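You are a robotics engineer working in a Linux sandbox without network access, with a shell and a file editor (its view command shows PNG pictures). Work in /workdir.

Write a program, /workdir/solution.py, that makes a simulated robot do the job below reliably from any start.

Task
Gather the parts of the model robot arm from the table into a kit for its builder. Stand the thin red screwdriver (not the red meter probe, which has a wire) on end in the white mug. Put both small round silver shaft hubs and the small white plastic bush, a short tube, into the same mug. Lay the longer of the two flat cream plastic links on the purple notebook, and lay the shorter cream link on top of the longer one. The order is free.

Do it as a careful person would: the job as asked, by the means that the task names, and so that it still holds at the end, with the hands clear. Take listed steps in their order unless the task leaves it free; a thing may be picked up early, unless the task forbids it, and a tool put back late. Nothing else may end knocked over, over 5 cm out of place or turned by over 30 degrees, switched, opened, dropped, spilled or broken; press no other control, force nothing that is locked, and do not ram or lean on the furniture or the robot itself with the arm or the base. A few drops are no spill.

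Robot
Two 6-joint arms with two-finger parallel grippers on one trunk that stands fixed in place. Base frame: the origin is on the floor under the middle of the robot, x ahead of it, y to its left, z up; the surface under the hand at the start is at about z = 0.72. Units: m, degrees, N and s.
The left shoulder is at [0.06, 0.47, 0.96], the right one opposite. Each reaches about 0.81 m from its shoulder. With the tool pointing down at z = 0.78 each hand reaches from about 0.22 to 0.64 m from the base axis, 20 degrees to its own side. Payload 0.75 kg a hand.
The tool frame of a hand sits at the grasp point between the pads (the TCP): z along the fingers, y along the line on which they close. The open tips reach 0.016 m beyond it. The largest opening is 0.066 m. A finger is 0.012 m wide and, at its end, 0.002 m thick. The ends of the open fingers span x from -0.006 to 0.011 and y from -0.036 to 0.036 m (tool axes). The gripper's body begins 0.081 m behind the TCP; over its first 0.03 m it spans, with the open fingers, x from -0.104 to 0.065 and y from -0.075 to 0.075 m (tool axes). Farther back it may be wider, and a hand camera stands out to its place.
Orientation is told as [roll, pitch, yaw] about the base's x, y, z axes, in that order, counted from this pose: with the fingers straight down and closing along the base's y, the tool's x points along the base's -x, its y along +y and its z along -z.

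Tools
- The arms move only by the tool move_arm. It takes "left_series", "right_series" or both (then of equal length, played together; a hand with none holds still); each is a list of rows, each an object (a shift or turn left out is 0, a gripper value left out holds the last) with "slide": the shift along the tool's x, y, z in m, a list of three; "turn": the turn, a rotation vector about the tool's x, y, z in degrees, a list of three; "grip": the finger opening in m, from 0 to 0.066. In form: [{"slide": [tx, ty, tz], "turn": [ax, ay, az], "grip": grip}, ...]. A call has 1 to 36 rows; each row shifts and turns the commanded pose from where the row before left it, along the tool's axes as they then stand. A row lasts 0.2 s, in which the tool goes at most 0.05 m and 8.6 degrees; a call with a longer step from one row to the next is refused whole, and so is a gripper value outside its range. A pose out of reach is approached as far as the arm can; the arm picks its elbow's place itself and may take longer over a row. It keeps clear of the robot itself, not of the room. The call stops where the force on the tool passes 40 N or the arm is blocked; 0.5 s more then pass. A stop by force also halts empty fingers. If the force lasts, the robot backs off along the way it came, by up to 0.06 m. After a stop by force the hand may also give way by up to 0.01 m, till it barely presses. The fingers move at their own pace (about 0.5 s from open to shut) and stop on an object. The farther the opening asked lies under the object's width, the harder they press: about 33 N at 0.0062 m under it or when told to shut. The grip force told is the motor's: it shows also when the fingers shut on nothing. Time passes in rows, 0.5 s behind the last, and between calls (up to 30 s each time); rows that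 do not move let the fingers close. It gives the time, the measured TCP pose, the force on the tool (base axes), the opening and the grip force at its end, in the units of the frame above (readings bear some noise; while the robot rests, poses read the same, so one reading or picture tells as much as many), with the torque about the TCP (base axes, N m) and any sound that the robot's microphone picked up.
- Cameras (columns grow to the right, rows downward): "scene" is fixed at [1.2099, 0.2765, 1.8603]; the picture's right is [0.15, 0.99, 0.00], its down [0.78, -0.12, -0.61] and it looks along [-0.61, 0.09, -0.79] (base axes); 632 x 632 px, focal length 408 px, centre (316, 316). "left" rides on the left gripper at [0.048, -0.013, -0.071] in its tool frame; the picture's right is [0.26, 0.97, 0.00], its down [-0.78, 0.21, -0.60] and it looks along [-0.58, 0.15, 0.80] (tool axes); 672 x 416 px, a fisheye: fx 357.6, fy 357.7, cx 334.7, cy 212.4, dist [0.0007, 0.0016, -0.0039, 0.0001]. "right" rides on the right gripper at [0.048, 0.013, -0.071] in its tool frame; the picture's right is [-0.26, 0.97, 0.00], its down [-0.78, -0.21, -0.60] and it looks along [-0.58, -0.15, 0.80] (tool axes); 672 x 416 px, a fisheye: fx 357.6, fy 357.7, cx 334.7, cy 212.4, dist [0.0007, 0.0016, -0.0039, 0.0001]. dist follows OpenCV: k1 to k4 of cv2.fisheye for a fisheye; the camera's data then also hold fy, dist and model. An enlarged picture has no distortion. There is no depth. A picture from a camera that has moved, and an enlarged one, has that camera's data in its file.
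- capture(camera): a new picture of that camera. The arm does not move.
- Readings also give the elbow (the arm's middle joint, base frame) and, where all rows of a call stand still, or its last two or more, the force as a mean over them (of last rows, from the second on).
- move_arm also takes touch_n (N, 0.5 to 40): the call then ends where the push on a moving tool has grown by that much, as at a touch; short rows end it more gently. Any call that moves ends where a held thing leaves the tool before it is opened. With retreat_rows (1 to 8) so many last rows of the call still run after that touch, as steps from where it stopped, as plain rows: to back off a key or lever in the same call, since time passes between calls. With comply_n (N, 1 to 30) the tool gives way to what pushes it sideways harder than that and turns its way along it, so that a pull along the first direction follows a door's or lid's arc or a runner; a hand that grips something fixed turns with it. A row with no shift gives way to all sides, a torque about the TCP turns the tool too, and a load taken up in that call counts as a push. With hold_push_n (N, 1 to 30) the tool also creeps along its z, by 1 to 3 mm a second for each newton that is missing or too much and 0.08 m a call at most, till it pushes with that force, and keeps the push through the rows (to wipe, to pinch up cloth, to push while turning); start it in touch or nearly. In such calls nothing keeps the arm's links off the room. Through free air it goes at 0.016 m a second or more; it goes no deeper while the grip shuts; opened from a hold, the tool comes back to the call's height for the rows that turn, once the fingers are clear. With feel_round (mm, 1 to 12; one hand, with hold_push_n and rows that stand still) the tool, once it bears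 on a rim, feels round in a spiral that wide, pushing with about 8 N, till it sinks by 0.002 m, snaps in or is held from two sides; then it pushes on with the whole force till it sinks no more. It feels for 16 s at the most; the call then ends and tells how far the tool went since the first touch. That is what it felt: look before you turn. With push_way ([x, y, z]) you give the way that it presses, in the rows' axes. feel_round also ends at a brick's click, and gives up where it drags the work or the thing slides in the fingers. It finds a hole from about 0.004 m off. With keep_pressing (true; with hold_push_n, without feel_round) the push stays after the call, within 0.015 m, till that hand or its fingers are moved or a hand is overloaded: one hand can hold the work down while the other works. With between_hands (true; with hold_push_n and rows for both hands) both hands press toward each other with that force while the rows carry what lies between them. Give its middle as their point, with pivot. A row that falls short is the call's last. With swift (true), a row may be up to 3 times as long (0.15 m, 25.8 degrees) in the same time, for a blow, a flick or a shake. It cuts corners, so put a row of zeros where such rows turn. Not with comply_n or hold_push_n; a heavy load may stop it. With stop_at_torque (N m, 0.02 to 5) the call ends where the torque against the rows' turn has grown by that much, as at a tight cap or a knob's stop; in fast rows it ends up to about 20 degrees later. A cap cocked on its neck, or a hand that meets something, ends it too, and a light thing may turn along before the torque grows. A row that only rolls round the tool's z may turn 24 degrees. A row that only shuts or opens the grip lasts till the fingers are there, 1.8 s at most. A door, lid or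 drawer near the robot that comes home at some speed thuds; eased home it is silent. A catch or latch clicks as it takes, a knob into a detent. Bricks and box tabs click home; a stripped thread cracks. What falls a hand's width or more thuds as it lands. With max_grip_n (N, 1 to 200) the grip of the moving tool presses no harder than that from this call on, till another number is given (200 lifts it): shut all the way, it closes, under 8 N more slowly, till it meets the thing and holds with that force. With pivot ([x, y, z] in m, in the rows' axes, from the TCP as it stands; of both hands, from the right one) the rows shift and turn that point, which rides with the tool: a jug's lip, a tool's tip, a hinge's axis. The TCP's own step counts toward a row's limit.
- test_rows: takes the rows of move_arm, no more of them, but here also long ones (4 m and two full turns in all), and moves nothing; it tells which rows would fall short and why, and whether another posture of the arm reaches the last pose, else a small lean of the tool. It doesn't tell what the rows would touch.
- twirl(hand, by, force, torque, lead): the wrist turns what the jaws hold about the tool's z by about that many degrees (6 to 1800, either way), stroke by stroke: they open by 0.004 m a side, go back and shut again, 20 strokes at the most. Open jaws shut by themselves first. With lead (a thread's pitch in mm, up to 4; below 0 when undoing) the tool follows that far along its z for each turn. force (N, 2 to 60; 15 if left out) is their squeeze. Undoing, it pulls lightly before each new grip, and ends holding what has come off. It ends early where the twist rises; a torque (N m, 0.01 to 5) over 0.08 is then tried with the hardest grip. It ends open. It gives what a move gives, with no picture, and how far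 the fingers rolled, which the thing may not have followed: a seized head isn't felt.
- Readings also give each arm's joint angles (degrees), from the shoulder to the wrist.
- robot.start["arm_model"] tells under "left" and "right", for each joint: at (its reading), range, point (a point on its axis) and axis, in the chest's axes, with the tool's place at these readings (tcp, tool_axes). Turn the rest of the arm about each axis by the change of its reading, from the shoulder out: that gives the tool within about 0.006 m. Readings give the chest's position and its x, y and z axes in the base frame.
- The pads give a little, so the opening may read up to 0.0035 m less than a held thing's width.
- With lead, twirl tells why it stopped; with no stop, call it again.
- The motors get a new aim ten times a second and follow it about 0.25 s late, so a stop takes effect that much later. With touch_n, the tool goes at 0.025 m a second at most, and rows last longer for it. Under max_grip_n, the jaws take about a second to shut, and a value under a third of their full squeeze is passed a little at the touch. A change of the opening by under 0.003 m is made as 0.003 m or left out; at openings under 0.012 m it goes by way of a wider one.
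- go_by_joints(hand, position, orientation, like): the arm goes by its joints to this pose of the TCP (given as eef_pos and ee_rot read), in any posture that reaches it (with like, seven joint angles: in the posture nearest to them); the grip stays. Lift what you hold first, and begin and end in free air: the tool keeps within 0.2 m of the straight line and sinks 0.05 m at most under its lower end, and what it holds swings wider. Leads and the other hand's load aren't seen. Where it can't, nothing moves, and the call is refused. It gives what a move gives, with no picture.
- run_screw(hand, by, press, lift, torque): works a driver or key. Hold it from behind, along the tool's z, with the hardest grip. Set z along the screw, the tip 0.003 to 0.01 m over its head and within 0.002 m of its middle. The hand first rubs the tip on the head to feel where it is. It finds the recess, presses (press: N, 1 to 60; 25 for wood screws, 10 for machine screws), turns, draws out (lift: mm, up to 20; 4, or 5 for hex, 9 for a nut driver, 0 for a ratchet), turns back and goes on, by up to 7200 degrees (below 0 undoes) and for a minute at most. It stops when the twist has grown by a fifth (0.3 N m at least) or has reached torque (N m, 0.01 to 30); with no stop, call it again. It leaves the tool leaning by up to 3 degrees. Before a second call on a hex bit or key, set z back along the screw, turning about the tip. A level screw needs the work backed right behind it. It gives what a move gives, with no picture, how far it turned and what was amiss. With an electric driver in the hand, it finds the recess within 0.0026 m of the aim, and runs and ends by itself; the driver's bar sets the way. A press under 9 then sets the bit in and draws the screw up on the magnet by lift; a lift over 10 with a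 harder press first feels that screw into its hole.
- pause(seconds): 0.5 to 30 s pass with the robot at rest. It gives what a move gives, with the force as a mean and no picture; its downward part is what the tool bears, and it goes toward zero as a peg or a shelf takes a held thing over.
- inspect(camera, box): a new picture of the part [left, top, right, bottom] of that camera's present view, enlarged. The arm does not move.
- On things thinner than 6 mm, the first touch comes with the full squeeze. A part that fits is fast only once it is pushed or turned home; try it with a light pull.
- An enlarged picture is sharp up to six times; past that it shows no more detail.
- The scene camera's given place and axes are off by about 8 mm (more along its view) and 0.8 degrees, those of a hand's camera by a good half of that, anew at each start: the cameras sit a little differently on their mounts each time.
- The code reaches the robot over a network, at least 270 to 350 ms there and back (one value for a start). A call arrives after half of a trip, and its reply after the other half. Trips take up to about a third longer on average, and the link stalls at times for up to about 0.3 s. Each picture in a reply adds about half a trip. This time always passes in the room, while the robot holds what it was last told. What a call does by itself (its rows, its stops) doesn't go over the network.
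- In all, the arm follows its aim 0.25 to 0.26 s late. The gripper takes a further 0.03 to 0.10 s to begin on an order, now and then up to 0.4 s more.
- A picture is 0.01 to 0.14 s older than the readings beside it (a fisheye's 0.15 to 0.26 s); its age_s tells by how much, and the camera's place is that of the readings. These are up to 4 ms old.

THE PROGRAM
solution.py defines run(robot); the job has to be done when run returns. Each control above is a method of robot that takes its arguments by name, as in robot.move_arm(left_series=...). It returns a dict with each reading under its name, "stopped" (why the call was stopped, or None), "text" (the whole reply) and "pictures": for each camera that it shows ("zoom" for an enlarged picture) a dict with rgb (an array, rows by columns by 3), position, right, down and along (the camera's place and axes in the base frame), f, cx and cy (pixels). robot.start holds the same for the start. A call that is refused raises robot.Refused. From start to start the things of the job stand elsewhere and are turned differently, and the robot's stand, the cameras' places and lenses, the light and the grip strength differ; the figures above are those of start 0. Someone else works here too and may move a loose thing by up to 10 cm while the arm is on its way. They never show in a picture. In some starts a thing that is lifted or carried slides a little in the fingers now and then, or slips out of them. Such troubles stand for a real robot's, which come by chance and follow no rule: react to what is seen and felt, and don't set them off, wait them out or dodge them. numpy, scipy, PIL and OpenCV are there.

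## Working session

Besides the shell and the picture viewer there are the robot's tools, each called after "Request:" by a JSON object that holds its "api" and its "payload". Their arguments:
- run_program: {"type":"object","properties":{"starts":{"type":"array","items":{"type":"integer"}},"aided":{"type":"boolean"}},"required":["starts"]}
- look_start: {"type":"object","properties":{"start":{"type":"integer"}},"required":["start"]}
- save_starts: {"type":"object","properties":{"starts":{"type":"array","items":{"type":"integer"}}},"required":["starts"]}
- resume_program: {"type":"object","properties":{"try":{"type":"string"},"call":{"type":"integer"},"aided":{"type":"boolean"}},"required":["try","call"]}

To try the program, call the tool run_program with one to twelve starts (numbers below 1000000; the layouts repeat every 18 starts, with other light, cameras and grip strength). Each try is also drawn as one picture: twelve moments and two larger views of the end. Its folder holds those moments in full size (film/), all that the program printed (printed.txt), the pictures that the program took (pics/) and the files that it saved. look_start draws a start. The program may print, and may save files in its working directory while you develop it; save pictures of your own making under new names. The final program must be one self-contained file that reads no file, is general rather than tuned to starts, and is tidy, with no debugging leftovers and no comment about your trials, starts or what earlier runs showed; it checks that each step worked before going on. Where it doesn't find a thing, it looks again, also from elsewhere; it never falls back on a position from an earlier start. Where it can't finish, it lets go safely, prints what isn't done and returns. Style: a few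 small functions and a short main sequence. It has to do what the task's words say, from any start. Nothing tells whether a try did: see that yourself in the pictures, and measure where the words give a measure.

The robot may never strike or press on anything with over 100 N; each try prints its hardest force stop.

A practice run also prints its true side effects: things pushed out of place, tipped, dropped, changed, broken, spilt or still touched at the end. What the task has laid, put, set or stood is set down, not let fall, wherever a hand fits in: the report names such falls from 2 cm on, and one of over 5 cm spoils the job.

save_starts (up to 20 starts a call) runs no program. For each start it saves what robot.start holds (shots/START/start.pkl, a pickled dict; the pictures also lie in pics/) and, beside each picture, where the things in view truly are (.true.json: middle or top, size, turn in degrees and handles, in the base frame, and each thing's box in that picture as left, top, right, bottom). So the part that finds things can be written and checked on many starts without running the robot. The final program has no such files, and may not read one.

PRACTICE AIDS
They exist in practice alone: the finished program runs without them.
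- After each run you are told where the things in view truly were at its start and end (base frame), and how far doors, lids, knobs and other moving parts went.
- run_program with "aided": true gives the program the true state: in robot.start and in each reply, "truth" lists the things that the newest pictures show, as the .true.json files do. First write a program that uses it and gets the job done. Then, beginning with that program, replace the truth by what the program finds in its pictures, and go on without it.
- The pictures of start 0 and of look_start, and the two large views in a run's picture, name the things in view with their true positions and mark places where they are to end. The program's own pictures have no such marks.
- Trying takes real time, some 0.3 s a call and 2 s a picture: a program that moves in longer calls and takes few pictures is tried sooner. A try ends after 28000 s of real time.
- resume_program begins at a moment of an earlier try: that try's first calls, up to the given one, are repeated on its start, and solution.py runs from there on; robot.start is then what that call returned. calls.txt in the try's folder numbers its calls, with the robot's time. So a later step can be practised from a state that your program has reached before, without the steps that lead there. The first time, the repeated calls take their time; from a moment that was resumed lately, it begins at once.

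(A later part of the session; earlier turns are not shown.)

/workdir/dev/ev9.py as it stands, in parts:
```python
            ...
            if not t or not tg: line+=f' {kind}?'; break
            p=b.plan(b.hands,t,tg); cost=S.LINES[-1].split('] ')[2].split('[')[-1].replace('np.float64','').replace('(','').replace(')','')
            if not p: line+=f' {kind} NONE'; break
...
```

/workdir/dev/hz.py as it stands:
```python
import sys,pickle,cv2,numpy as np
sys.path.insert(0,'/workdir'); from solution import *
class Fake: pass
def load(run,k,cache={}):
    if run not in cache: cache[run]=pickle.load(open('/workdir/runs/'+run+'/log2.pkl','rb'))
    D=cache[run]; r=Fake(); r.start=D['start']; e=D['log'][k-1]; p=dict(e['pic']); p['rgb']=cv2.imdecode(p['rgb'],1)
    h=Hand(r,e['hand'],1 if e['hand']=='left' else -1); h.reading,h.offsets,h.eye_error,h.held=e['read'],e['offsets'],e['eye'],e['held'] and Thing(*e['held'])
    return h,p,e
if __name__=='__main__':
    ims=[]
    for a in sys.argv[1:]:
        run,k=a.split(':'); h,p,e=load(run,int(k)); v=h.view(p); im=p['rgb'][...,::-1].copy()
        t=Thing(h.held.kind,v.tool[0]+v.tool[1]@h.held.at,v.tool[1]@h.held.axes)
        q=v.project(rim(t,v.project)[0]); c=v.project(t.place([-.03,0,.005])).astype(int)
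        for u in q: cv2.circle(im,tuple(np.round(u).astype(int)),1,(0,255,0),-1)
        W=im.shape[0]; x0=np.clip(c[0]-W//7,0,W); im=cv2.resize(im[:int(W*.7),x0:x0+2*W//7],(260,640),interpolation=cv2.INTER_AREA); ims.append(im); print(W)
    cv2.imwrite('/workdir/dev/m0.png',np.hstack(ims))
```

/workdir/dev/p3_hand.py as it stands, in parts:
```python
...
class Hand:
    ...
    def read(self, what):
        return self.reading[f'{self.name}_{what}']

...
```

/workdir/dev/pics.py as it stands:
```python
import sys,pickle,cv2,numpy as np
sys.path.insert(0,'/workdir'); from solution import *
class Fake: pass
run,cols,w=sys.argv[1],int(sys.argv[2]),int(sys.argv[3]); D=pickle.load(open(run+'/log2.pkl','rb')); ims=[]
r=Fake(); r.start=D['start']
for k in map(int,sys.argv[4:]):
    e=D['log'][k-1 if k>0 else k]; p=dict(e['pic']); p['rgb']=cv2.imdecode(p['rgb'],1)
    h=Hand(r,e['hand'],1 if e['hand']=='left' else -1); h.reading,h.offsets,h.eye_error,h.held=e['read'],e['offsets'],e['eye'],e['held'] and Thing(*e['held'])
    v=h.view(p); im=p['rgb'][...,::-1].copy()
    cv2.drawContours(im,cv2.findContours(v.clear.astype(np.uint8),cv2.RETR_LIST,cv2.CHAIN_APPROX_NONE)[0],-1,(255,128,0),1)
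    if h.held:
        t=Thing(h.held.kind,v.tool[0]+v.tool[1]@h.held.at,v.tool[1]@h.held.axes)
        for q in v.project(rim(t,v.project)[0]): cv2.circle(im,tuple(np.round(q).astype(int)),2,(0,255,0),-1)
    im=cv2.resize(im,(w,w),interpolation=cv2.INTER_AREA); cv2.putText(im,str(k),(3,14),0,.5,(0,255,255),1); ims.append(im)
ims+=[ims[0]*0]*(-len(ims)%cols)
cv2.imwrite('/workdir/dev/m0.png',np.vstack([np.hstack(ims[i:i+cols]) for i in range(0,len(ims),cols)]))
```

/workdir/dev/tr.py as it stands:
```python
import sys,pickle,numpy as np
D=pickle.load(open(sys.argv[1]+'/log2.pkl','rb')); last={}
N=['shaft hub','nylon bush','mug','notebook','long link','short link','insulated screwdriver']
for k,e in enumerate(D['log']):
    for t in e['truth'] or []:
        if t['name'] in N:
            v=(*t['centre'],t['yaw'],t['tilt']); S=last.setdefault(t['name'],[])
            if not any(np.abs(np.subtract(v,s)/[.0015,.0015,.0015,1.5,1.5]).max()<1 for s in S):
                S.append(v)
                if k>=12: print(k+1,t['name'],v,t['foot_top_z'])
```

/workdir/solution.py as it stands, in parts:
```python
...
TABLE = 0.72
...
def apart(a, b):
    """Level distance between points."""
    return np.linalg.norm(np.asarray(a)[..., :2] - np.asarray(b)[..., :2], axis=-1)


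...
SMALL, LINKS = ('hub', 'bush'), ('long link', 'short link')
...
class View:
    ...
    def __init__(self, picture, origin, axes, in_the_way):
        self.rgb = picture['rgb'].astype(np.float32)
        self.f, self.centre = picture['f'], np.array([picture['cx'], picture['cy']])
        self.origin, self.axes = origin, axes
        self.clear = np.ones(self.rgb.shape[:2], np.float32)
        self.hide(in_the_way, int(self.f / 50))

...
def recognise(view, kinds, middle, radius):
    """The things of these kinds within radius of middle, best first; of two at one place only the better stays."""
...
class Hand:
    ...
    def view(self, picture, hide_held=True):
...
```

View /workdir/dev/m0.png

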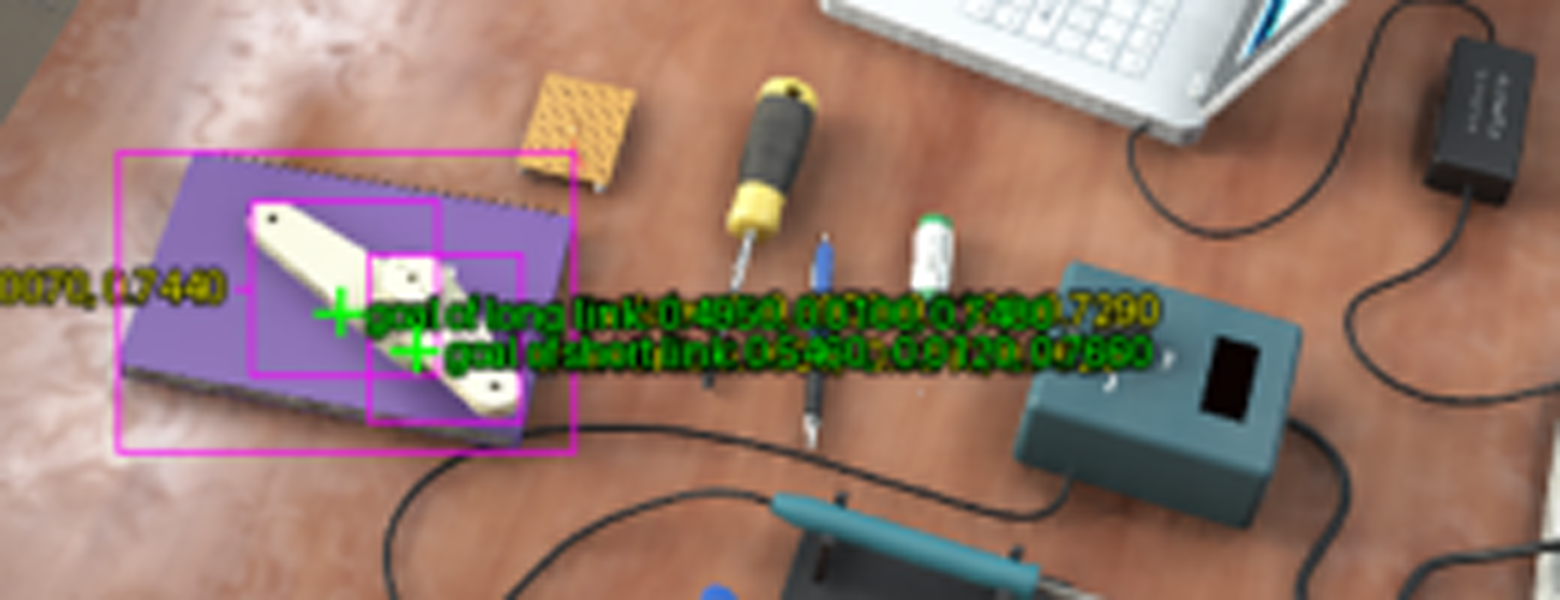

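```bash
cd /workdir && cat dev/jl.py; python dev/jl.py runs/015_start77 51 52 53 54 55 56 57;  python dev/jl.py runs/015_start73 47 48 49 50 51; grep -n "" runs/015_start77/calls.txt | sed -n '195,215p' | cut -c1-200; grep -A12 "^\[48\] held" runs/015_start73/dbg.txt | cut -c1-150
```

```text
import sys,pickle,numpy as np
D=pickle.load(open(sys.argv[1]+'/log2.pkl','rb'))
for k in map(int,sys.argv[2:]):
    e=D['log'][k-1]; r=e['read']; h=e['hand']
    print(k,h,'aim',np.round(e['aim'][0],3),round(e['aim'][1]),round(e['aim'][2]),'J',r[h+'_joint angles'],'F',r[h+'_wrist_force'],r[h+'_ft_torque'],str(r['stopped'])[:260])
51 right aim [ 0.433 -0.36   0.981] -120 -44 J [27.2, 30.4, 0.0, 71.2, -22.9, 113.5, 143.9] F [3.3, 2.5, 5.9] [-0.28, 0.29, -0.11] None
52 right aim [ 0.433 -0.356  0.986] -105 -44 J [31.0, 27.9, 0.0, 77.5, -29.6, 107.4, 134.9] F [15.5, 9.8, 0.4] [-0.35, 0.25, -0.12] None
53 right aim [ 0.383 -0.357  1.009] 150 20 J [28.7, -9.0, 0.0, 112.4, -18.2, 66.7, -114.8] F [10.7, 7.2, 3.1] [-0.28, 0.27, -0.16] None
54 right aim [ 0.438 -0.37   0.979] 150 -44 J [2.6, 30.1, 0.0, 70.5, 25.9, 114.2, -143.9] F [2.8, -0.6, 4.9] [0.1, 0.38, 0.13] None
55 right aim [ 0.381 -0.358  1.009] 150 20 J [28.8, -9.6, 0.0, 113.1, -18.0, 66.4, -115.6] F [12.5, 6.1, 2.6] [-0.16, 0.45, -0.12] None
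56 right aim [ 0.431 -0.367  0.978] 105 -41 J [-3.8, 12.1, 0.0, 98.0, 39.0, 84.9, -118.2] F [1.7, -2.1, 5.7] [-0.03, 0.33, 0.29] None
57 right aim [ 0.427 -0.351  0.863] 105 -48 J [-3.7, 26.6, 0.0, 106.2, 48.2, 73.4, -134.2] F [-4.6, -1.8, 9.0] [-0.1, 0.11, 0.21] None
47 right aim [0.346 0.039 0.776] -87 40 J [52.3, 45.3, 0.0, 86.0, 59.5, 30.5, 91.3] F [-8.9, -13.8, 6.5] [-0.06, 0.24, 0.28] None
48 right aim [ 0.452 -0.387  0.982] -90 -44 J [29.7, 22.2, 0.0, 86.1, -36.4, 97.0, 124.6] F [11.9, 8.1, 2.6] [-0.13, 0.2, -0.11] None
49 right aim [ 0.468 -0.418  1.012] -90 15 J [-0.4, 11.0, 0.0, 87.7, 15.3, 84.4, 88.5] F [0.3, 1.2, -8.3] [-0.12, -0.29, -0.12] None
50 right aim [ 0.448 -0.393  0.984] -45 -43 J [30.7, 0.3, 0.0, 112.5, -48.4, 64.3, 99.2] F [0.8, 2.6, 6.2] [-0.11, 0.21, -0.27] None
51 right aim [ 0.466 -0.41   0.863] -45 -43 J [27.1, 16.9, 0.0, 120.0, -63.2, 48.7, 119.6] F [1.4, 3.1, 7.7] [-0.13, 0.17, -0.25] None
195:195 418.7 s move_arm
196:196 419.0 s inspect
197:197 420.5 s move_arm
198:198 421.9 s move_arm
199:199 423.3 s move_arm
200:200 424.7 s move_arm
201:201 432.7 s move_arm
202:202 433.7 s move_arm
203:203 434.0 s inspect
204:204 437.4 s move_arm
205:205 439.0 s move_arm
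206:206 439.3 s inspect
207:207 441.2 s move_arm
208:208 442.7 s move_arm
209:209 444.1 s move_arm
210:210 445.5 s move_arm
211:211 447.3 s move_arm
212:212 450.3 s move_arm
213:213 450.6 s inspect
214:214 454.0 s move_arm
215:215 455.6 s move_arm
[48] held screwdriver e0.90 [ 2.  -0.4  0.7] [ 0.1  0.5 -0.5]
[48] confirm mug e0.00 s0.00 [1. 0.] [0. 0. 0.]
[48]   stage 0.095 [-0.3  0.7 -1.5 -4.3  0.1 -1.3] [14.0, 8.3, 1.5]
[48] place screwdriver yaw -90 pitch -43 miss [ 0.8 14.5 82.1] 0.0115
[49] confirm mug e0.93 s0.54 [1. 0.] [-0.9 -1.9  0.3]
[50] held screwdriver e0.91 [-0.3  0.3  0. ] [ 0.1 -0.1  0.4]
[50] confirm mug e0.00 s0.00 [1. 0.] [0. 0. 0.]
[50]   stage 0.095 [-0.7  0.1 -0.1  1.9 -0.3  3.5] [1.7, 3.5, 6.8]
[50]   stage 0.075 [ 1.   0.1  0.2 -3.7  0.   0.9] [1.8, 2.1, 6.9]
[50]   stage 0.055 [ 0.5  0.7 -0.5 -2.   0.6  1.3] [1.3, 2.9, 6.3]
[50]   stage 0.035 [-0.4 -0.7 -0.5  0.2 -1.7 -3. ] [2.5, 2.7, 5.3]
[50]   stage 0.015 [ 0.9  0.9  0.3  2.1  0.8 -3.8] [1.9, 2.4, 6.0]
[50] place screwdriver yaw -45 pitch -43 miss [-0.2  0.8  0.6] 0.0115
```

```bash
cd /workdir && sed -n '5,22p' runs/015_start72/dbg.txt | cut -c1-150; python dev/tr.py runs/015_start72 | head -5; grep -B6 -A3 "place bush" runs/015_start77/dbg.txt | cut -c1-150; python dev/pics.py runs/015_start72 4 400 13 16 17 18; python - <<'E'
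import pickle,glob,numpy as np
for d in sorted(glob.glob('runs/01[1-5]_*')):
    try: D=pickle.load(open(d+'/log2.pkl','rb'))
    except: continue
    m=[t for e in D['log'] for t in (e['truth'] or []) if t['name']=='mug']
    if m: print(d[5:],round((m[-1]['yaw']-m[0]['yaw']+180)%360-180),end='; ')
E
```

```text
[12] known mug [ 0.443 -0.328] 0.92; bush [ 0.345 -0.18 ] 0.96; screwdriver [0.382 0.517] 0.88; long link [0.372 0.208] 0.92; short link [0.462 0.288]
[12] plan hub [0.281 0.024 0.72 ] 0 [0.0, inf] right None
[13] confirm mug e0.97 s1.00 [1. 0.] [-0.5 -1.8  2.1]
[14] confirm hub e1.00 s1.00 [1. 0.] [ 2.8  3.1 -6.1]
[14] plan hub [0.284 0.028 0.72 ] -1 [0.1] right None
[15] confirm hub e1.00 s1.00 [1. 0.] [-0.7 -1.2 -4.3]
[15]   stage 0.035 [-0.2  0.1 -1.7  0.4 -0.   0.6] [0.0, -1.2, 4.3]
[15]   stage 0.015 [ -0.9  -3.   -2.4 -10.2   6.4  -0.5] [-6.3, -13.4, 6.3]
[15] pick hub yaw -61 pitch 10 miss [ 0.1 -0.5  0.9] [-8.1, -18.5, 7.8]
[16] confirm mug e1.00 s0.62 [1.   0.05] [ 1.2 -2.1  1. ]
[16]   stage 0.035 [ 0.9  1.  -0.2  0.  -2.9  2.9] [2.0, 1.6, 6.5]
[16]   stage 0.015 [ 1.1  0.3  0.8 -0.9  0.4  0.3] [3.3, 2.4, 5.6]
[16] place hub yaw 300 pitch 0 miss [-1.2 -0.9 -0.8] 0.0183
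[17] confirm mug e1.00 s0.51 [1. 0.] [0.2 0.4 0.8]
[17] plan hub [ 0.323 -0.01   0.72 ] 5 [0.0, inf] right None
[18] confirm mug e0.97 s1.00 [1. 0.] [-2.3 -5.4  1.7]
[19] confirm hub e1.00 s1.00 [1. 0.] [ 5.6  3.1 -3.6]
[19] plan hub [ 0.328 -0.007  0.72 ] -1 [0.0] right None
16 shaft hub (0.44, -0.321, 0.844, -164.0, 9) [0.836, 0.852]
17 shaft hub (0.442, -0.328, 0.782, -164.0, 10) [0.774, 0.79]
18 mug (0.427, -0.326, 0.767, 157.0, 0) [0.72, 0.815]
18 shaft hub (0.442, -0.334, 0.733, -174.0, 0) [0.727, 0.739]
21 shaft hub (0.445, -0.327, 0.841, -16.0, 9) [0.833, 0.849]
[25] confirm bush e1.00 s1.00 [1. 0.] [ 1.  -1.  -1.2]
[25]   stage 0.015 [-0.8 -1.  -0.9 -2.9  4.4  2.2] [-1.2, 0.2, 5.9]
[25] pick bush yaw -17 pitch -0 miss [ 0.3 -0.1 -0.1] [0.4, 0.2, 6.1]
[26] confirm mug e0.91 s0.62 [1.   0.02] [-0.2  1.2  1.3]
[26]   stage 0.035 [ 0.8 -0.8 -1.4  5.6 -1.1 -5.5] [3.0, -1.3, 6.0]
[26]   stage 0.015 [-0.7  0.4 -0.  -3.4  0.3  3.6] [3.5, 0.9, 5.0]
[26] place bush yaw 330 pitch 0 miss [ 0.1  0.8 -0. ] 0.0194
[27] confirm mug e0.95 s0.49 [1. 0.] [-0.6  0.4  1.1]
[27] plan long link [0.339 0.21  0.72 ] -168 [inf, 1.9] left None
[28] confirm notebook e0.95 s1.00 [0.96 0.  ] [ 3.  -2.  -4.4]
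011_start20 2; 011_start22 4; 011_start23 0; 011_start25 1; 011_start26 -2; 011_start27 -3; 011_start28 0; 011_start29 0; 012_start20 0; 012_start23 10; 012_start27 0; 013_start36 -3; 013_start37 1; 013_start39 1; 013_start42 0; 013_start48 0; 013_start49 1; 013_start50 2; 013_start51 0; 013_start52 1; 013_start53 -5; 014_start50 2; 014_start53 -5; 014_start55 1; 014_start56 7; 014_start58 0; 014_start61 -52; 014_start63 -1; 014_start65 123; 015_start66 0; 015_start67 0; 015_start68 -3; 015_start69 1; 015_start70 0; 015_start71 -2; 015_start72 -13; 015_start73 0; 015_start74 1; 015_start75 0; 015_start76 0; 015_start77 -5; 
```

View /workdir/dev/m0.png

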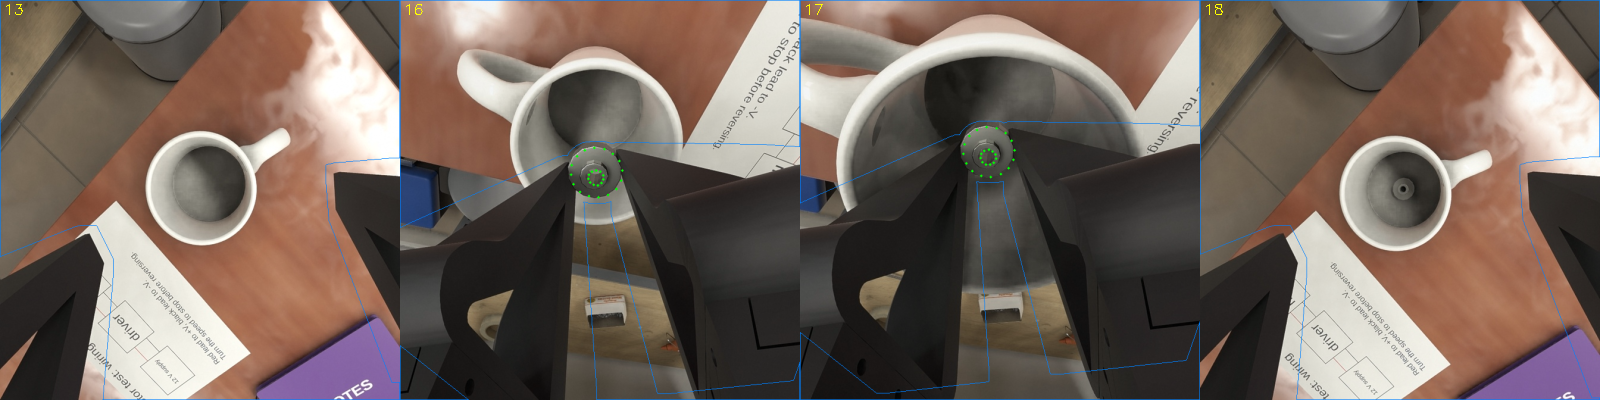

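```bash
cd /workdir && python - <<'E'
import pickle,glob,numpy as np
for d in sorted(glob.glob('runs/01[0-5]_*')):
    try: D=pickle.load(open(d+'/log2.pkl','rb'))
    except: continue
    L=open(d+'/dbg.txt').read().split('\n')
    last={}
    for k,e in enumerate(D['log']):
        T=e['truth'] or []
        for n,key in (('long link','long link'),('short link','short link'),('mug',None),('notebook',None),('nylon bush','bush'),('insulated screwdriver','screwdriver')):
            ts=[t for t in T if t['name']==n]
            if not ts: continue
            c=np.array(ts[0]['centre'])
            if n in last and np.linalg.norm(c-last[n][1])>0.012:
                k0=last[n][0]
                picked=key and any(l.startswith('[%d]'%j) and ('pick '+key in l or 'place '+key in l or 'SLIPPED '+key in l) for j in range(k0+1,k+1) for l in L)
                held=e['held'] and key and e['held'][0].startswith(key) or D['log'][k0]['held'] and key and D['log'][k0]['held'][0].startswith(key)
                if not picked and not held and not (d.endswith(('014_start61','014_start65')) and n!='long link'): print(d[5:],n,k0+1,k+1,np.round(last[n][1],3),np.round(c,3))
            last[n]=(k,c)
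E
```

```text
010_start25 long link 29 30 [0.399 0.254 0.728] [0.423 0.298 0.728]
010_start25 short link 45 46 [0.523 0.006 0.76 ] [0.404 0.081 0.763]
010_start25 short link 46 47 [0.404 0.081 0.763] [0.407 0.08  0.728]
010_start25 short link 60 61 [0.526 0.004 0.76 ] [0.403 0.078 0.766]
010_start25 short link 61 62 [0.403 0.078 0.766] [0.407 0.08  0.728]
010_start25 short link 75 76 [0.524 0.007 0.76 ] [0.463 0.032 0.732]
011_start22 long link 29 30 [0.398 0.162 0.728] [0.349 0.206 0.728]
012_start20 nylon bush 34 35 [ 0.448 -0.12   0.73 ] [ 0.433 -0.107  0.731]
012_start27 nylon bush 54 55 [ 0.472 -0.173  0.73 ] [ 0.513 -0.167  0.731]
012_start27 nylon bush 58 59 [ 0.513 -0.167  0.731] [ 0.542 -0.255  0.731]
012_start27 nylon bush 62 63 [ 0.542 -0.255  0.731] [ 0.485 -0.223  0.731]
012_start27 nylon bush 66 67 [ 0.485 -0.223  0.731] [ 0.458 -0.217  0.731]
012_start27 nylon bush 70 71 [ 0.458 -0.217  0.731] [ 0.509 -0.187  0.731]
012_start27 nylon bush 74 75 [ 0.509 -0.187  0.731] [ 0.518 -0.262  0.731]
013_start48 long link 29 30 [0.314 0.165 0.728] [0.385 0.14  0.728]
013_start52 nylon bush 46 47 [ 0.428 -0.381  0.743] [ 0.416 -0.377  0.737]
013_start53 nylon bush 60 61 [ 0.443 -0.302  0.749] [ 0.453 -0.311  0.738]
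014_start56 long link 47 48 [ 0.553 -0.11   0.744] [ 0.561 -0.074  0.744]
014_start56 long link 54 55 [ 0.567 -0.069  0.744] [ 0.611 -0.123  0.789]
014_start56 long link 55 56 [ 0.611 -0.123  0.789] [ 0.61  -0.106  0.793]
014_start56 long link 56 57 [ 0.61  -0.106  0.793] [ 0.558 -0.088  0.744]
014_start56 long link 65 66 [ 0.558 -0.088  0.744] [ 0.604 -0.14   0.793]
014_start56 long link 66 67 [ 0.604 -0.14   0.793] [ 0.553 -0.11   0.744]
014_start56 long link 70 71 [ 0.553 -0.11   0.744] [ 0.588 -0.153  0.788]
014_start56 long link 71 72 [ 0.588 -0.153  0.788] [ 0.539 -0.127  0.743]
014_start56 long link 81 82 [ 0.543 -0.131  0.743] [ 0.481 -0.131  0.794]
014_start56 long link 82 83 [ 0.481 -0.131  0.794] [ 0.531 -0.147  0.743]
014_start56 long link 86 87 [ 0.531 -0.147  0.743] [ 0.516 -0.137  0.743]
014_start56 long link 89 90 [ 0.516 -0.137  0.743] [ 0.458 -0.123  0.79 ]
014_start56 long link 90 91 [ 0.458 -0.123  0.79 ] [ 0.417 -0.076  0.844]
014_start56 long link 91 92 [ 0.417 -0.076  0.844] [ 0.363 -0.066  0.918]
014_start56 long link 92 93 [ 0.363 -0.066  0.918] [ 0.421 -0.278  0.923]
014_start56 long link 93 94 [ 0.421 -0.278  0.923] [ 0.351 -0.071  0.928]
014_start56 long link 94 95 [ 0.351 -0.071  0.928] [ 0.322 -0.038  0.928]
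014_start56 long link 95 96 [ 0.322 -0.038  0.928] [ 0.421 -0.116  0.928]
014_start56 long link 96 97 [ 0.421 -0.116  0.928] [ 0.261 -0.077  0.919]
014_start56 long link 97 98 [ 0.261 -0.077  0.919] [ 0.339 -0.155  0.921]
014_start56 long link 98 99 [ 0.339 -0.155  0.921] [ 0.235 -0.228  0.927]
014_start56 long link 99 100 [ 0.235 -0.228  0.927] [ 0.249 -0.062  0.922]
014_start56 long link 100 101 [ 0.249 -0.062  0.922] [ 0.234 -0.386  0.929]
014_start56 long link 101 102 [ 0.234 -0.386  0.929] [ 0.25  -0.418  0.919]
014_start56 long link 102 103 [ 0.25  -0.418  0.919] [ 0.447 -0.458  0.921]
014_start56 long link 103 104 [ 0.447 -0.458  0.921] [ 0.33  -0.497  0.915]
014_start56 long link 104 105 [ 0.33  -0.497  0.915] [ 0.239 -0.563  0.915]
014_start56 long link 105 106 [ 0.239 -0.563  0.915] [ 0.36  -0.608  0.922]
014_start56 long link 106 107 [ 0.36  -0.608  0.922] [ 0.241 -0.675  0.91 ]
014_start56 long link 107 108 [ 0.241 -0.675  0.91 ] [ 0.393 -0.23   0.934]
014_start56 long link 108 109 [ 0.393 -0.23   0.934] [ 0.491 -0.326  0.933]
014_start56 long link 109 110 [ 0.491 -0.326  0.933] [ 0.315 -0.307  0.928]
014_start56 long link 110 111 [ 0.315 -0.307  0.928] [ 0.39  -0.388  0.932]
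014_start56 long link 111 112 [ 0.39  -0.388  0.932] [ 0.233 -0.231  0.928]
014_start56 long link 112 113 [ 0.233 -0.231  0.928] [ 0.313 -0.11   0.932]
014_start56 long link 113 114 [ 0.313 -0.11   0.932] [ 0.236 -0.386  0.929]
014_start56 long link 114 115 [ 0.236 -0.386  0.929] [ 0.31  -0.467  0.929]
014_start56 long link 115 116 [ 0.31  -0.467  0.929] [ 0.495 -0.5    0.926]
014_start56 long link 116 117 [ 0.495 -0.5    0.926] [ 0.398 -0.562  0.912]
014_start56 long link 117 118 [ 0.398 -0.562  0.912] [ 0.257 -0.565  0.921]
014_start56 long link 118 119 [ 0.257 -0.565  0.921] [ 0.455 -0.702  0.92 ]
014_start56 long link 119 120 [ 0.455 -0.702  0.92 ] [ 0.298 -0.703  0.913]
014_start56 long link 120 121 [ 0.298 -0.703  0.913] [ 0.308 -0.045  0.922]
014_start56 long link 121 122 [ 0.308 -0.045  0.922] [ 0.421 -0.117  0.926]
014_start56 long link 122 123 [ 0.421 -0.117  0.926] [ 0.274 -0.042  0.918]
014_start56 long link 123 124 [ 0.274 -0.042  0.918] [ 0.427 -0.089  0.929]
014_start56 long link 124 125 [ 0.427 -0.089  0.929] [ 0.482 -0.153  0.912]
014_start56 long link 125 126 [ 0.482 -0.153  0.912] [ 0.528 -0.107  0.916]
014_start56 long link 126 127 [ 0.528 -0.107  0.916] [ 0.374 -0.084  0.916]
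014_start56 long link 127 128 [ 0.374 -0.084  0.916] [ 0.45  -0.164  0.923]
014_start56 long link 128 129 [ 0.45  -0.164  0.923] [ 0.573 -0.198  0.933]
014_start56 long link 129 130 [ 0.573 -0.198  0.933] [ 0.514 -0.24   0.92 ]
014_start56 long link 130 131 [ 0.514 -0.24   0.92 ] [ 0.375 -0.245  0.923]
014_start56 long link 131 132 [ 0.375 -0.245  0.923] [ 0.572 -0.382  0.931]
014_start56 long link 132 133 [ 0.572 -0.382  0.931] [ 0.413 -0.383  0.922]
014_start56 long link 133 134 [ 0.413 -0.383  0.922] [ 0.514 -0.133  0.791]
014_start56 long link 134 135 [ 0.514 -0.133  0.791] [ 0.514 -0.134  0.743]
014_start61 long link 181 182 [0.399 0.254 0.728] [0.487 0.229 0.728]
014_start61 long link 334 335 [ 0.554 -0.033  0.744] [ 0.586 -0.016  0.745]
014_start63 long link 29 30 [0.34  0.205 0.728] [0.372 0.165 0.728]
015_start66 long link 29 30 [0.314 0.165 0.728] [0.397 0.139 0.728]
015_start69 nylon bush 45 46 [ 0.434 -0.276  0.749] [ 0.426 -0.293  0.744]
015_start72 long link 29 30 [0.371 0.213 0.728] [0.387 0.265 0.728]
015_start74 long link 32 33 [ 0.378 -0.001  0.728] [0.394 0.094 0.728]
015_start76 nylon bush 45 46 [ 0.379 -0.285  0.749] [ 0.379 -0.294  0.74 ]
015_start77 long link 29 30 [0.34  0.209 0.728] [0.341 0.157 0.728]
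015_start77 nylon bush 56 57 [ 0.435 -0.362  0.749] [ 0.419 -0.362  0.741]
```

```bash
cd /workdir && awk -F'[][]' '$2>=45 && $2<=137' runs/014_start56/dbg.txt | grep -v "search\|stage" | cut -c1-140 | head -90; python dev/pics.py runs/014_start56 4 400 48 54 55 66 86 89 90 92
```

```text
[45] confirm long link e0.90 s0.79 [1.   0.04] [-0.4 -3.8 -2.1]
[45] pick long link yaw -102 pitch 20 miss [ 1.4 -0.8 -0.7] [-19.1, -11.6, 8.0]
[45] FORCED long link
[45] STOP right None [-3.3 -2.7 -4.  -3.2 11.2 -1.3] [31.3, 52.8, 0.0, 60.3, 15.1, 53.9, 124.9]
[45] SLIPPED long link [ 0.546 -0.127  0.789]
[45] plan long link [ 0.546 -0.127  0.72 ] 0 [25.3, inf, inf, inf] right None
[46] confirm notebook e0.96 s0.92 [0.86 0.  ] [-4.2  0.9 -2.9]
[47] confirm long link e1.00 s0.91 [1.   0.03] [-1.7 21.4 13.6]
[47] plan long link [ 0.544 -0.105  0.735] 79 [4.5] right None
[48] confirm long link e0.33 s0.73 [0.86 0.04] [ 2.3  2.2 12.8]
[48] pick long link yaw -101 pitch 20 miss [ 1.  -0.8 -1.7] [-17.3, -10.9, 5.7]
[49] held long link e0.60 [0. 0. 0.] [0. 0. 0.]
[49] confirm notebook e1.00 s0.16 [0.96 0.  ] [ 1.7 -0.8 -4.1]
[49] place long link yaw -101 pitch 20 miss [ 3.  -0.3  4.9] 0.0426
[50] confirm notebook e0.96 s0.92 [0.91 0.  ] [-2.8  1.9  1.8]
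[51] confirm long link e0.33 s0.99 [0.83 0.03] [-5.2  8.9 25.5]
[51] plan short link [ 0.553 -0.08   0.747] 77 [2.1, inf] right None
[52] confirm long link e0.99 s1.00 [1. 0.] [ 0.6  0.3 -1.6]
[53] confirm short link e0.65 s1.00 [1.   0.11] [-0.1 -0.2 -1. ]
[53] plan short link [ 0.553 -0.08   0.747] 76 [2.1] right None
[54] confirm short link e0.71 s1.00 [1.   0.09] [ 1.3 -2.1 -5.4]
[54] pick short link yaw -104 pitch 41 miss [ 0.3  0.6 -0.7] [-14.2, -9.6, 7.5]
[55] held short link e0.70 [ 0.5 -0.7 -2. ] [-1.   4.1 -1.4]
[55] confirm long link e0.13 s0.58 [0.94 0.54] [-2.5  1.8 -0.6]
[56] held short link e0.77 [ 0.1 -0.1  0.1] [-0.8 -0.3 -0.1]
[56] confirm long link e0.14 s0.42 [0.99 0.55] [ 1.1 -8.4  9.4]
[56] place short link yaw -103 pitch 34 miss [-0.4  0.3 -0.1] 0.0393
[57] confirm short link e0.69 s1.00 [1.   0.12] [-2.4 -1.9 -5.5]
[62] balance [-2.7  1.4 -1.6] short link, flipped -19.0 0.69
[62] plan short link, flipped [ 0.545 -0.099  0.75 ] 77 [2.0, inf] right None
[63] confirm long link e1.00 s1.00 [1. 0.] [ 0.6 -0.4 -1.4]
[64] confirm short link, flipped e0.67 s1.00 [1.   0.11] [-1.9  1.9 -4.9]
[64] plan short link [ 0.544 -0.098  0.745] 77 [1.6] right None
[65] confirm short link e0.69 s1.00 [1.   0.11] [ 1.  -3.2 -3. ]
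[65] pick short link yaw -103 pitch 29 miss [ 2.7  0.6 -0.5] [-14.6, -9.2, 6.4]
[66] held short link e0.68 [ 1.2 -0.6 -1.1] [-0.5  0.8 -1.2]
[66] confirm long link e0.07 s0.56 [1.  0.9] [-5.  -4.4  7.3]
[66] place short link yaw -117 pitch 21 miss [-0.6 -0.5 -0.8] 0.0396
[67] confirm short link e0.66 s1.00 [1.   0.11] [-4.7  3.2 -4.8]
[67] balance [-4.5  2.9 -5.7] short link -9.0 0.74
[67] plan short link [ 0.536 -0.118  0.746] 63 [1.2, inf] right None
[68] confirm long link e1.00 s1.00 [1. 0.] [ 0.9  0.3 -2.2]
[69] confirm short link e0.65 s1.00 [1.   0.11] [-0.2  0.4 -0.7]
[69] plan short link [ 0.536 -0.118  0.745] 63 [1.4] right None
[70] confirm short link e0.66 s0.96 [1.   0.05] [ 0.7 -3.4 -3.1]
[70] pick short link yaw -117 pitch 18 miss [ 3.4 -1.  -3.6] [-14.2, -10.0, 5.7]
[71] held short link e0.75 [ 2.3 -1.2 -1.6] [-1.6  1.4 -1.6]
[71] confirm long link e0.11 s0.59 [0.94 0.63] [-3.9  3.4  1.9]
[71] place short link yaw -115 pitch 11 miss [ 0.2 -0.4 -0.3] 0.0402
[72] confirm short link e0.69 s1.00 [1.   0.09] [-4.9  3.5 -6.7]
[72] balance [-4.7  3.1 -7.8] short link -8.0 0.74
[72] plan short link [ 0.522 -0.135  0.744] 63 [1.0, inf] right None
[73] confirm long link e1.00 s1.00 [1.   0.03] [ 0.5 -0.4 -2.1]
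[74] confirm short link e0.69 s1.00 [1.   0.11] [ 0.  -0.1 -0.8]
[74] plan short link [ 0.522 -0.135  0.743] 64 [1.0] right None
[75] confirm short link e0.71 s0.95 [1.   0.07] [ 3.3 -0.4 -3.3]
[75] pick short link yaw 65 pitch -12 miss [-0.8 -0.7 24.3] [-8.0, -4.9, 5.5]
[75] MISSED 0.024292442002109005 0.06
[75] plan short link [ 0.526 -0.136  0.74 ] 65 [2.8, inf] right None
[76] confirm long link e1.00 s1.00 [1.   0.02] [-0.2 -0.1 -1.6]
[77] confirm short link e0.68 s1.00 [1.   0.11] [-3.   0.5  3.7]
[77] plan short link [ 0.523 -0.135  0.744] 63 [1.0] right None
[78] confirm short link e0.65 s1.00 [1.   0.11] [ 0.2 -3.4 -2.1]
[78] pick short link yaw -117 pitch 18 miss [-1.9  0.1 -0.1] [-10.2, -6.1, 5.5]
[78] MISSED -0.0001215468165783884 0.0
[78] plan short link [ 0.523 -0.135  0.744] 63 [1.6, inf] right None
[79] confirm long link e0.99 s1.00 [1.   0.03] [ 4.1 -4.2 -1.7]
[80] confirm short link e0.71 s1.00 [1.   0.12] [ 4.2 -3.9 -2.7]
[80] plan short link [ 0.527 -0.139  0.743] 64 [1.5] right None
[81] confirm short link e0.68 s0.79 [1.   0.04] [ 3.6 -1.  -3.4]
[81] pick short link yaw 65 pitch -21 miss [-3.1 -0.6 -2.5] [-14.1, -8.9, 5.6]
[82] held short link e0.62 [-5.2 -0.3 -3.2] [-1.2  7.2 -0.2]
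[82] confirm long link e0.54 s0.23 [1. 0.] [16.  21.4  4.1]
[82] place short link yaw 64 pitch -17 miss [ 0.  -0.1 -0.6] 0.0396
[83] confirm short link e0.69 s1.00 [1.   0.11] [-2.7  4.4 -7.1]
[83] balance [-2.6  4.4 -7. ] short link -8.3 0.74
[83] plan short link [ 0.514 -0.155  0.744] 63 [1.0, inf] right None
[84] confirm long link e1.00 s1.00 [1. 0.] [ 0.3  0.3 -2.1]
[85] confirm short link e0.69 s1.00 [1.   0.11] [-0.  -0.  -1.8]
[85] plan short link [ 0.514 -0.155  0.743] 63 [1.1] right None
[86] confirm short link e0.67 s0.92 [1.   0.06] [ 0.2 -2.5 -0.4]
[86] pick short link yaw -117 pitch 6 miss [-0.5 -0.2 -0.3] [-14.3, -10.4, 4.2]
[86] MISSED -0.0003256642972542245 0.0
[86] plan short link [ 0.514 -0.158  0.742] 63 [1.6, inf] right None
[87] confirm long link e1.00 s0.94 [1. 0.] [-13.6  10.1  -2.6]
[88] confirm short link e0.66 s1.00 [1.   0.09] [-15.3  13.4   3.1]
[88] plan short link [ 0.499 -0.144  0.746] 57 [0.9] right None
[89] confirm short link e0.74 s0.95 [1.   0.07] [ 2.5 -1.1 -5.8]
[89] pick short link yaw 58 pitch -3 miss [-1.7  0.5 -3. ] [-10.2, -6.5, 5.3]
[90] held short link e0.69 [-3.8 -0.7 -4. ] [-1.5  6.5 -1.4]
```

View /workdir/dev/m0.png

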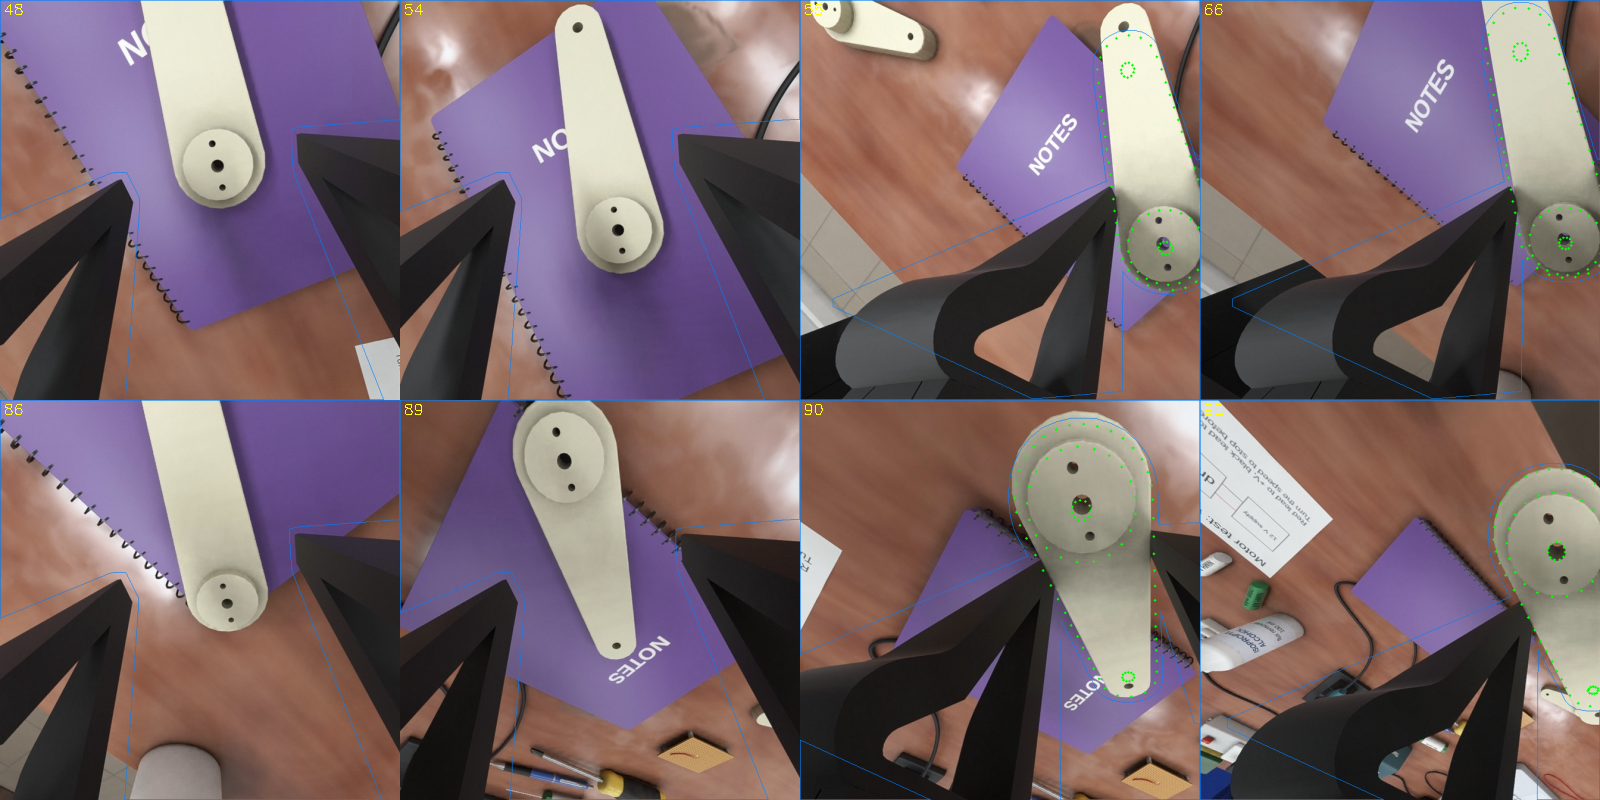

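```bash
cd /workdir && cat > dev/stk.py <<'E'
import sys,glob,os,re; sys.path.insert(0,'dev')
from hz import *
import solution
from multiprocessing import Pool
def job(a):
    run,k,tag=a; h,p,e=load(run,k); v=h.view(p)
    ray=v.ray(np.array(v.clear.shape)/2); mid=v.origin+ray*(TABLE+.03-v.origin[2])/min(ray[2],-.3)
    kinds=[*LINKS,'short link, flipped'] 
    f=recognise(v,kinds,mid,0.55*np.linalg.norm(mid-v.origin))
    T={t['name']:t for t in e['truth'] or []}
    f=[t for t in f if 'long link' in T and apart(t.at,T['long link']['centre'])<.09]
    return run[:3]+run[9:],k,tag,[(t.kind,round(t.score,2),round((t.at[2]-TABLE)*1e3),round(apart(t.at,T[t.name]['centre'])*1e3) if t.name in T else None) for t in f]
J=[]
for r in sorted(glob.glob('runs/01[3-5]_*')):
    L=open(r+'/dbg.txt').read().split('\n'); run=os.path.basename(r)
    for l in L:
        m=re.match(r'\[(\d+)\] (balance|plan short link)',l)
        if m and (m[2]=='balance' or not any(j[0]==run and j[2]=='lone' for j in J)): J.append((run,int(m[1]),'stack' if m[2]=='balance' else 'lone'))
with Pool(os.cpu_count()) as P:
    for r in sorted(P.map(job,J),key=lambda r:r[2]): print(*r)
E
nproc; OMP_NUM_THREADS=1 python dev/stk.py | sed "s/np.float64//g; s/np.float32//g; s/ link//g; s/'//g"; grep -h "confirm" runs/01[35]*/dbg.txt | awk '{e="";s="";for(i=1;i<=NF;i++){if($i~/^e[01]\./)e=substr($i,2);if($i~/^s[01]\./)s=substr($i,2)}; if(e<0.66&&s>0.3)print}' | cut -c1-90
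```

```text
2
01336 33 lone [(long, (0.93), 16, 8), (short, (0.69), 30, 302)]
01337 33 lone [(long, (0.95), 14, 2), (short, (0.75), 27, 294)]
01339 36 lone [(long, (0.87), 14, 1)]
01342 34 lone [(long, (0.9), 13, 1), (short, (0.69), 27, 265)]
01348 38 lone [(long, (0.96), 17, 3), (short, (0.76), 31, 141)]
01349 33 lone [(long, (0.96), 16, 8), (short, (0.71), 31, 207)]
01350 39 lone [(long, (0.77), 22, 6), (short, (0.7), 27, 161)]
01351 33 lone [(long, (0.81), 18, 3)]
01352 33 lone [(long, (0.94), 17, 7), (short, (0.7), 30, 285)]
01353 39 lone [(long, (0.92), 13, 4), (short, (0.73), 23, 326)]
01450 60 lone [(long, (0.92), 15, 3), (short, (0.69), 29, 185)]
01453 33 lone [(long, (0.92), 13, 4), (short, (0.73), 26, 321)]
01456 51 lone [(long, (0.9), 14, 10), (short, (0.73), 27, 219)]
01458 32 lone [(long, (0.75), 22, 13), (short, (0.69), 24, 258)]
01461 191 lone [(long, (0.97), 15, 1)]
01463 45 lone [(long, (0.76), 22, 2), (short, (0.73), 26, 185)]
01465 129 lone [(long, (0.9), 15, 4)]
01566 48 lone [(long, (0.95), 17, 4), (short, (0.73), 31, 142)]
01567 33 lone [(long, (0.91), 14, 4)]
01568 33 lone [(long, (0.72), 23, 13), (short, (0.71), 24, 157)]
01569 33 lone [(long, (0.76), 18, 5)]
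01570 33 lone [(long, (0.92), 15, 9)]
01571 33 lone [(long, (0.95), 14, 3), (short, (0.74), 29, 320)]
01572 38 lone [(long, (0.94), 16, 6), (short, (0.72), 30, 308)]
01573 33 lone [(long, (0.95), 15, 2), (short, (0.76), 26, 290)]
01574 45 lone [(long, (0.92), 13, 8), (short, (0.74), 28, 251)]
01575 36 lone [(long, (0.9), 15, 5), (short, (0.7), 27, 143)]
01576 33 lone [(long, (0.76), 22, 13), (short, (0.69), 26, 257)]
01577 39 lone [(long, (0.72), 22, 11), (short, (0.71), 22, 171)]
01336 33 stack [(long, (0.93), 16, 8), (short, (0.69), 30, 302)]
01336 38 stack [(short, (0.81), 31, 8)]
01337 33 stack [(long, (0.95), 14, 2), (short, (0.75), 27, 294)]
01337 36 stack []
01337 41 stack [(short, (0.92), 30, 2)]
01339 36 stack [(long, (0.87), 14, 1)]
01339 41 stack [(short, (0.86), 30, 1)]
01342 34 stack [(long, (0.9), 13, 1), (short, (0.69), 27, 265)]
01342 37 stack []
01342 42 stack [(short, (0.82), 30, 1)]
01348 38 stack [(long, (0.96), 17, 3), (short, (0.76), 31, 141)]
01348 43 stack [(short, (0.88), 33, 2)]
01349 33 stack [(long, (0.96), 16, 8), (short, (0.71), 31, 207)]
01349 42 stack []
01349 47 stack [(short, (0.77), 32, 8)]
01350 39 stack [(long, (0.77), 22, 6), (short, (0.7), 27, 161)]
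01350 113 stack []
01350 126 stack [(long, (0.94), 15, 3), (short, flipped, (0.74), 11, 5), (short, (0.69), 27, 77)]
01350 128 stack []
01350 130 stack []
01350 132 stack []
01350 135 stack []
01350 137 stack []
01350 140 stack [(long, (0.93), 18, 9)]
01350 142 stack []
01350 145 stack [(long, (0.79), 23, 5)]
01350 147 stack []
01350 150 stack [(long, (0.79), 22, 6)]
01350 152 stack []
01350 155 stack [(long, (0.78), 23, 6)]
01350 157 stack []
01350 160 stack [(long, (0.91), 17, 9)]
01350 162 stack []
01350 165 stack [(long, (0.8), 23, 6)]
01350 167 stack []
01350 170 stack [(long, (0.86), 21, 6)]
01350 172 stack []
01351 33 stack [(long, (0.81), 18, 3)]
01351 38 stack [(short, (0.85), 33, 4)]
01352 33 stack [(long, (0.94), 17, 7), (short, (0.7), 30, 285)]
01352 38 stack [(short, (0.89), 34, 8)]
01353 39 stack [(long, (0.92), 13, 4), (short, (0.73), 23, 326)]
01353 42 stack []
01353 47 stack [(short, (0.86), 31, 7)]
01450 68 stack [(short, (0.77), 31, 4)]
01453 43 stack [(short, (0.84), 28, 4)]
01456 62 stack [(short, (0.77), 30, 238)]
01456 67 stack [(long, (0.94), 13, 11), (short, (0.73), 26, 254)]
01456 72 stack [(long, (0.95), 13, 11), (short, (0.74), 26, 270)]
01456 83 stack [(long, (0.93), 13, 11), (short, (0.73), 26, 290)]
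01456 143 stack [(short, (0.88), 29, 10)]
01458 37 stack [(short, (0.86), 33, 5)]
01463 56 stack [(short, (0.95), 32, 4)]
01465 148 stack [(short, (0.89), 31, 4)]
01566 53 stack [(short, (0.84), 33, 4)]
01567 38 stack [(short, (0.86), 30, 4)]
01568 38 stack [(short, (0.84), 30, 3)]
01569 38 stack []
01570 39 stack [(short, (0.83), 33, 8)]
01571 38 stack [(short, (0.92), 31, 8)]
01572 43 stack [(short, (0.8), 31, 5)]
01573 41 stack [(short, (0.91), 30, 2)]
01574 53 stack [(short, (0.87), 30, 8)]
01575 41 stack [(short, (0.94), 31, 4)]
01576 38 stack [(short, (0.85), 32, 7)]
01577 44 stack [(short, (0.85), 31, 2)]
[30] confirm long link e0.50 s1.00 [0.45 0.03] [-1.5  0.7 -0.7]
[32] confirm long link e0.42 s1.00 [0.08 0.  ] [ 1.   1.1 -0.9]
[24] confirm bush e0.53 s1.00 [0.83 0.2 ] [10.3  2.3  0.9]
[28] confirm notebook e0.48 s0.88 [0.86 0.09] [15.9 -6.5  5. ]
[32] confirm notebook e0.19 s0.31 [0.57 0.33] [ 2.3 -0.4  3.7]
[33] confirm notebook e0.24 s0.55 [0.74 0.  ] [-4.   6.6  4.8]
[35] confirm notebook e0.35 s0.41 [0.89 0.07] [ 2.7 -3.5  1. ]
[37] confirm notebook e0.53 s0.41 [1.   0.08] [ 7.8 -2.4 -3.5]
[114] confirm long link e0.19 s1.00 [0.95 0.09] [-1.9 -1.1  1. ]
[128] confirm short link e0.35 s1.00 [1.   0.23] [ 10.8 -15.1 -13.3]
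[130] confirm short link e0.63 s1.00 [1.   0.16] [3.4 6.9 8.2]
[139] confirm short link e0.55 s1.00 [0.62 0.09] [ 5.3 -6.4  4.2]
[144] confirm short link e0.54 s1.00 [0.69 0.05] [14.4 -5.6 -3.9]
[149] confirm short link e0.57 s1.00 [0.62 0.08] [ 5.3 -6.4  4.2]
[154] confirm short link e0.55 s1.00 [0.62 0.08] [ 8.7 -5.5 -0.1]
[157] confirm short link e0.62 s1.00 [1. 0.] [-17.5   3.2  -6.6]
[159] confirm short link e0.55 s1.00 [0.62 0.12] [ 5.8 -6.   3.5]
[162] confirm short link e0.35 s1.00 [0.99 0.2 ] [-10.    2.5 -23.4]
[164] confirm short link e0.53 s1.00 [0.61 0.11] [ 5.6 -5.8  3.3]
[167] confirm short link e0.35 s1.00 [1.  0.2] [ -9.7   2.3 -23.6]
[169] confirm short link e0.55 s1.00 [0.64 0.08] [ 9.  -5.7 -0.4]
[174] confirm short link e0.55 s1.00 [0.61 0.06] [ 4.9 -6.   4.1]
[31] confirm long link e0.48 s0.96 [1.   0.07] [ -9.1 -10.7  -7.1]
[30] confirm long link e0.07 s1.00 [0.41 0.08] [-3.3 -1.2 -4.8]
[32] confirm long link e0.05 s0.92 [0.05 0.  ] [-1.4 -0.9  0.5]
[30] confirm long link e0.11 s0.96 [0.35 0.05] [ 1.2 -1.2  5.5]
[32] confirm long link e0.40 s1.00 [0.96 0.12] [ 15.5  31.9 -26.4]
[33] confirm long link e0.24 s0.73 [0.73 0.39] [5.8 6.5 1.3]
[35] confirm long link e0.07 s1.00 [0.14 0.09] [-4.4  3.4 13. ]
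[30] confirm long link e0.50 s1.00 [0.32 0.03] [ 6.4 -9.7  5.1]
[32] confirm long link e0.33 s1.00 [0.02 0.05] [-12.1  -0.5   2.1]
```

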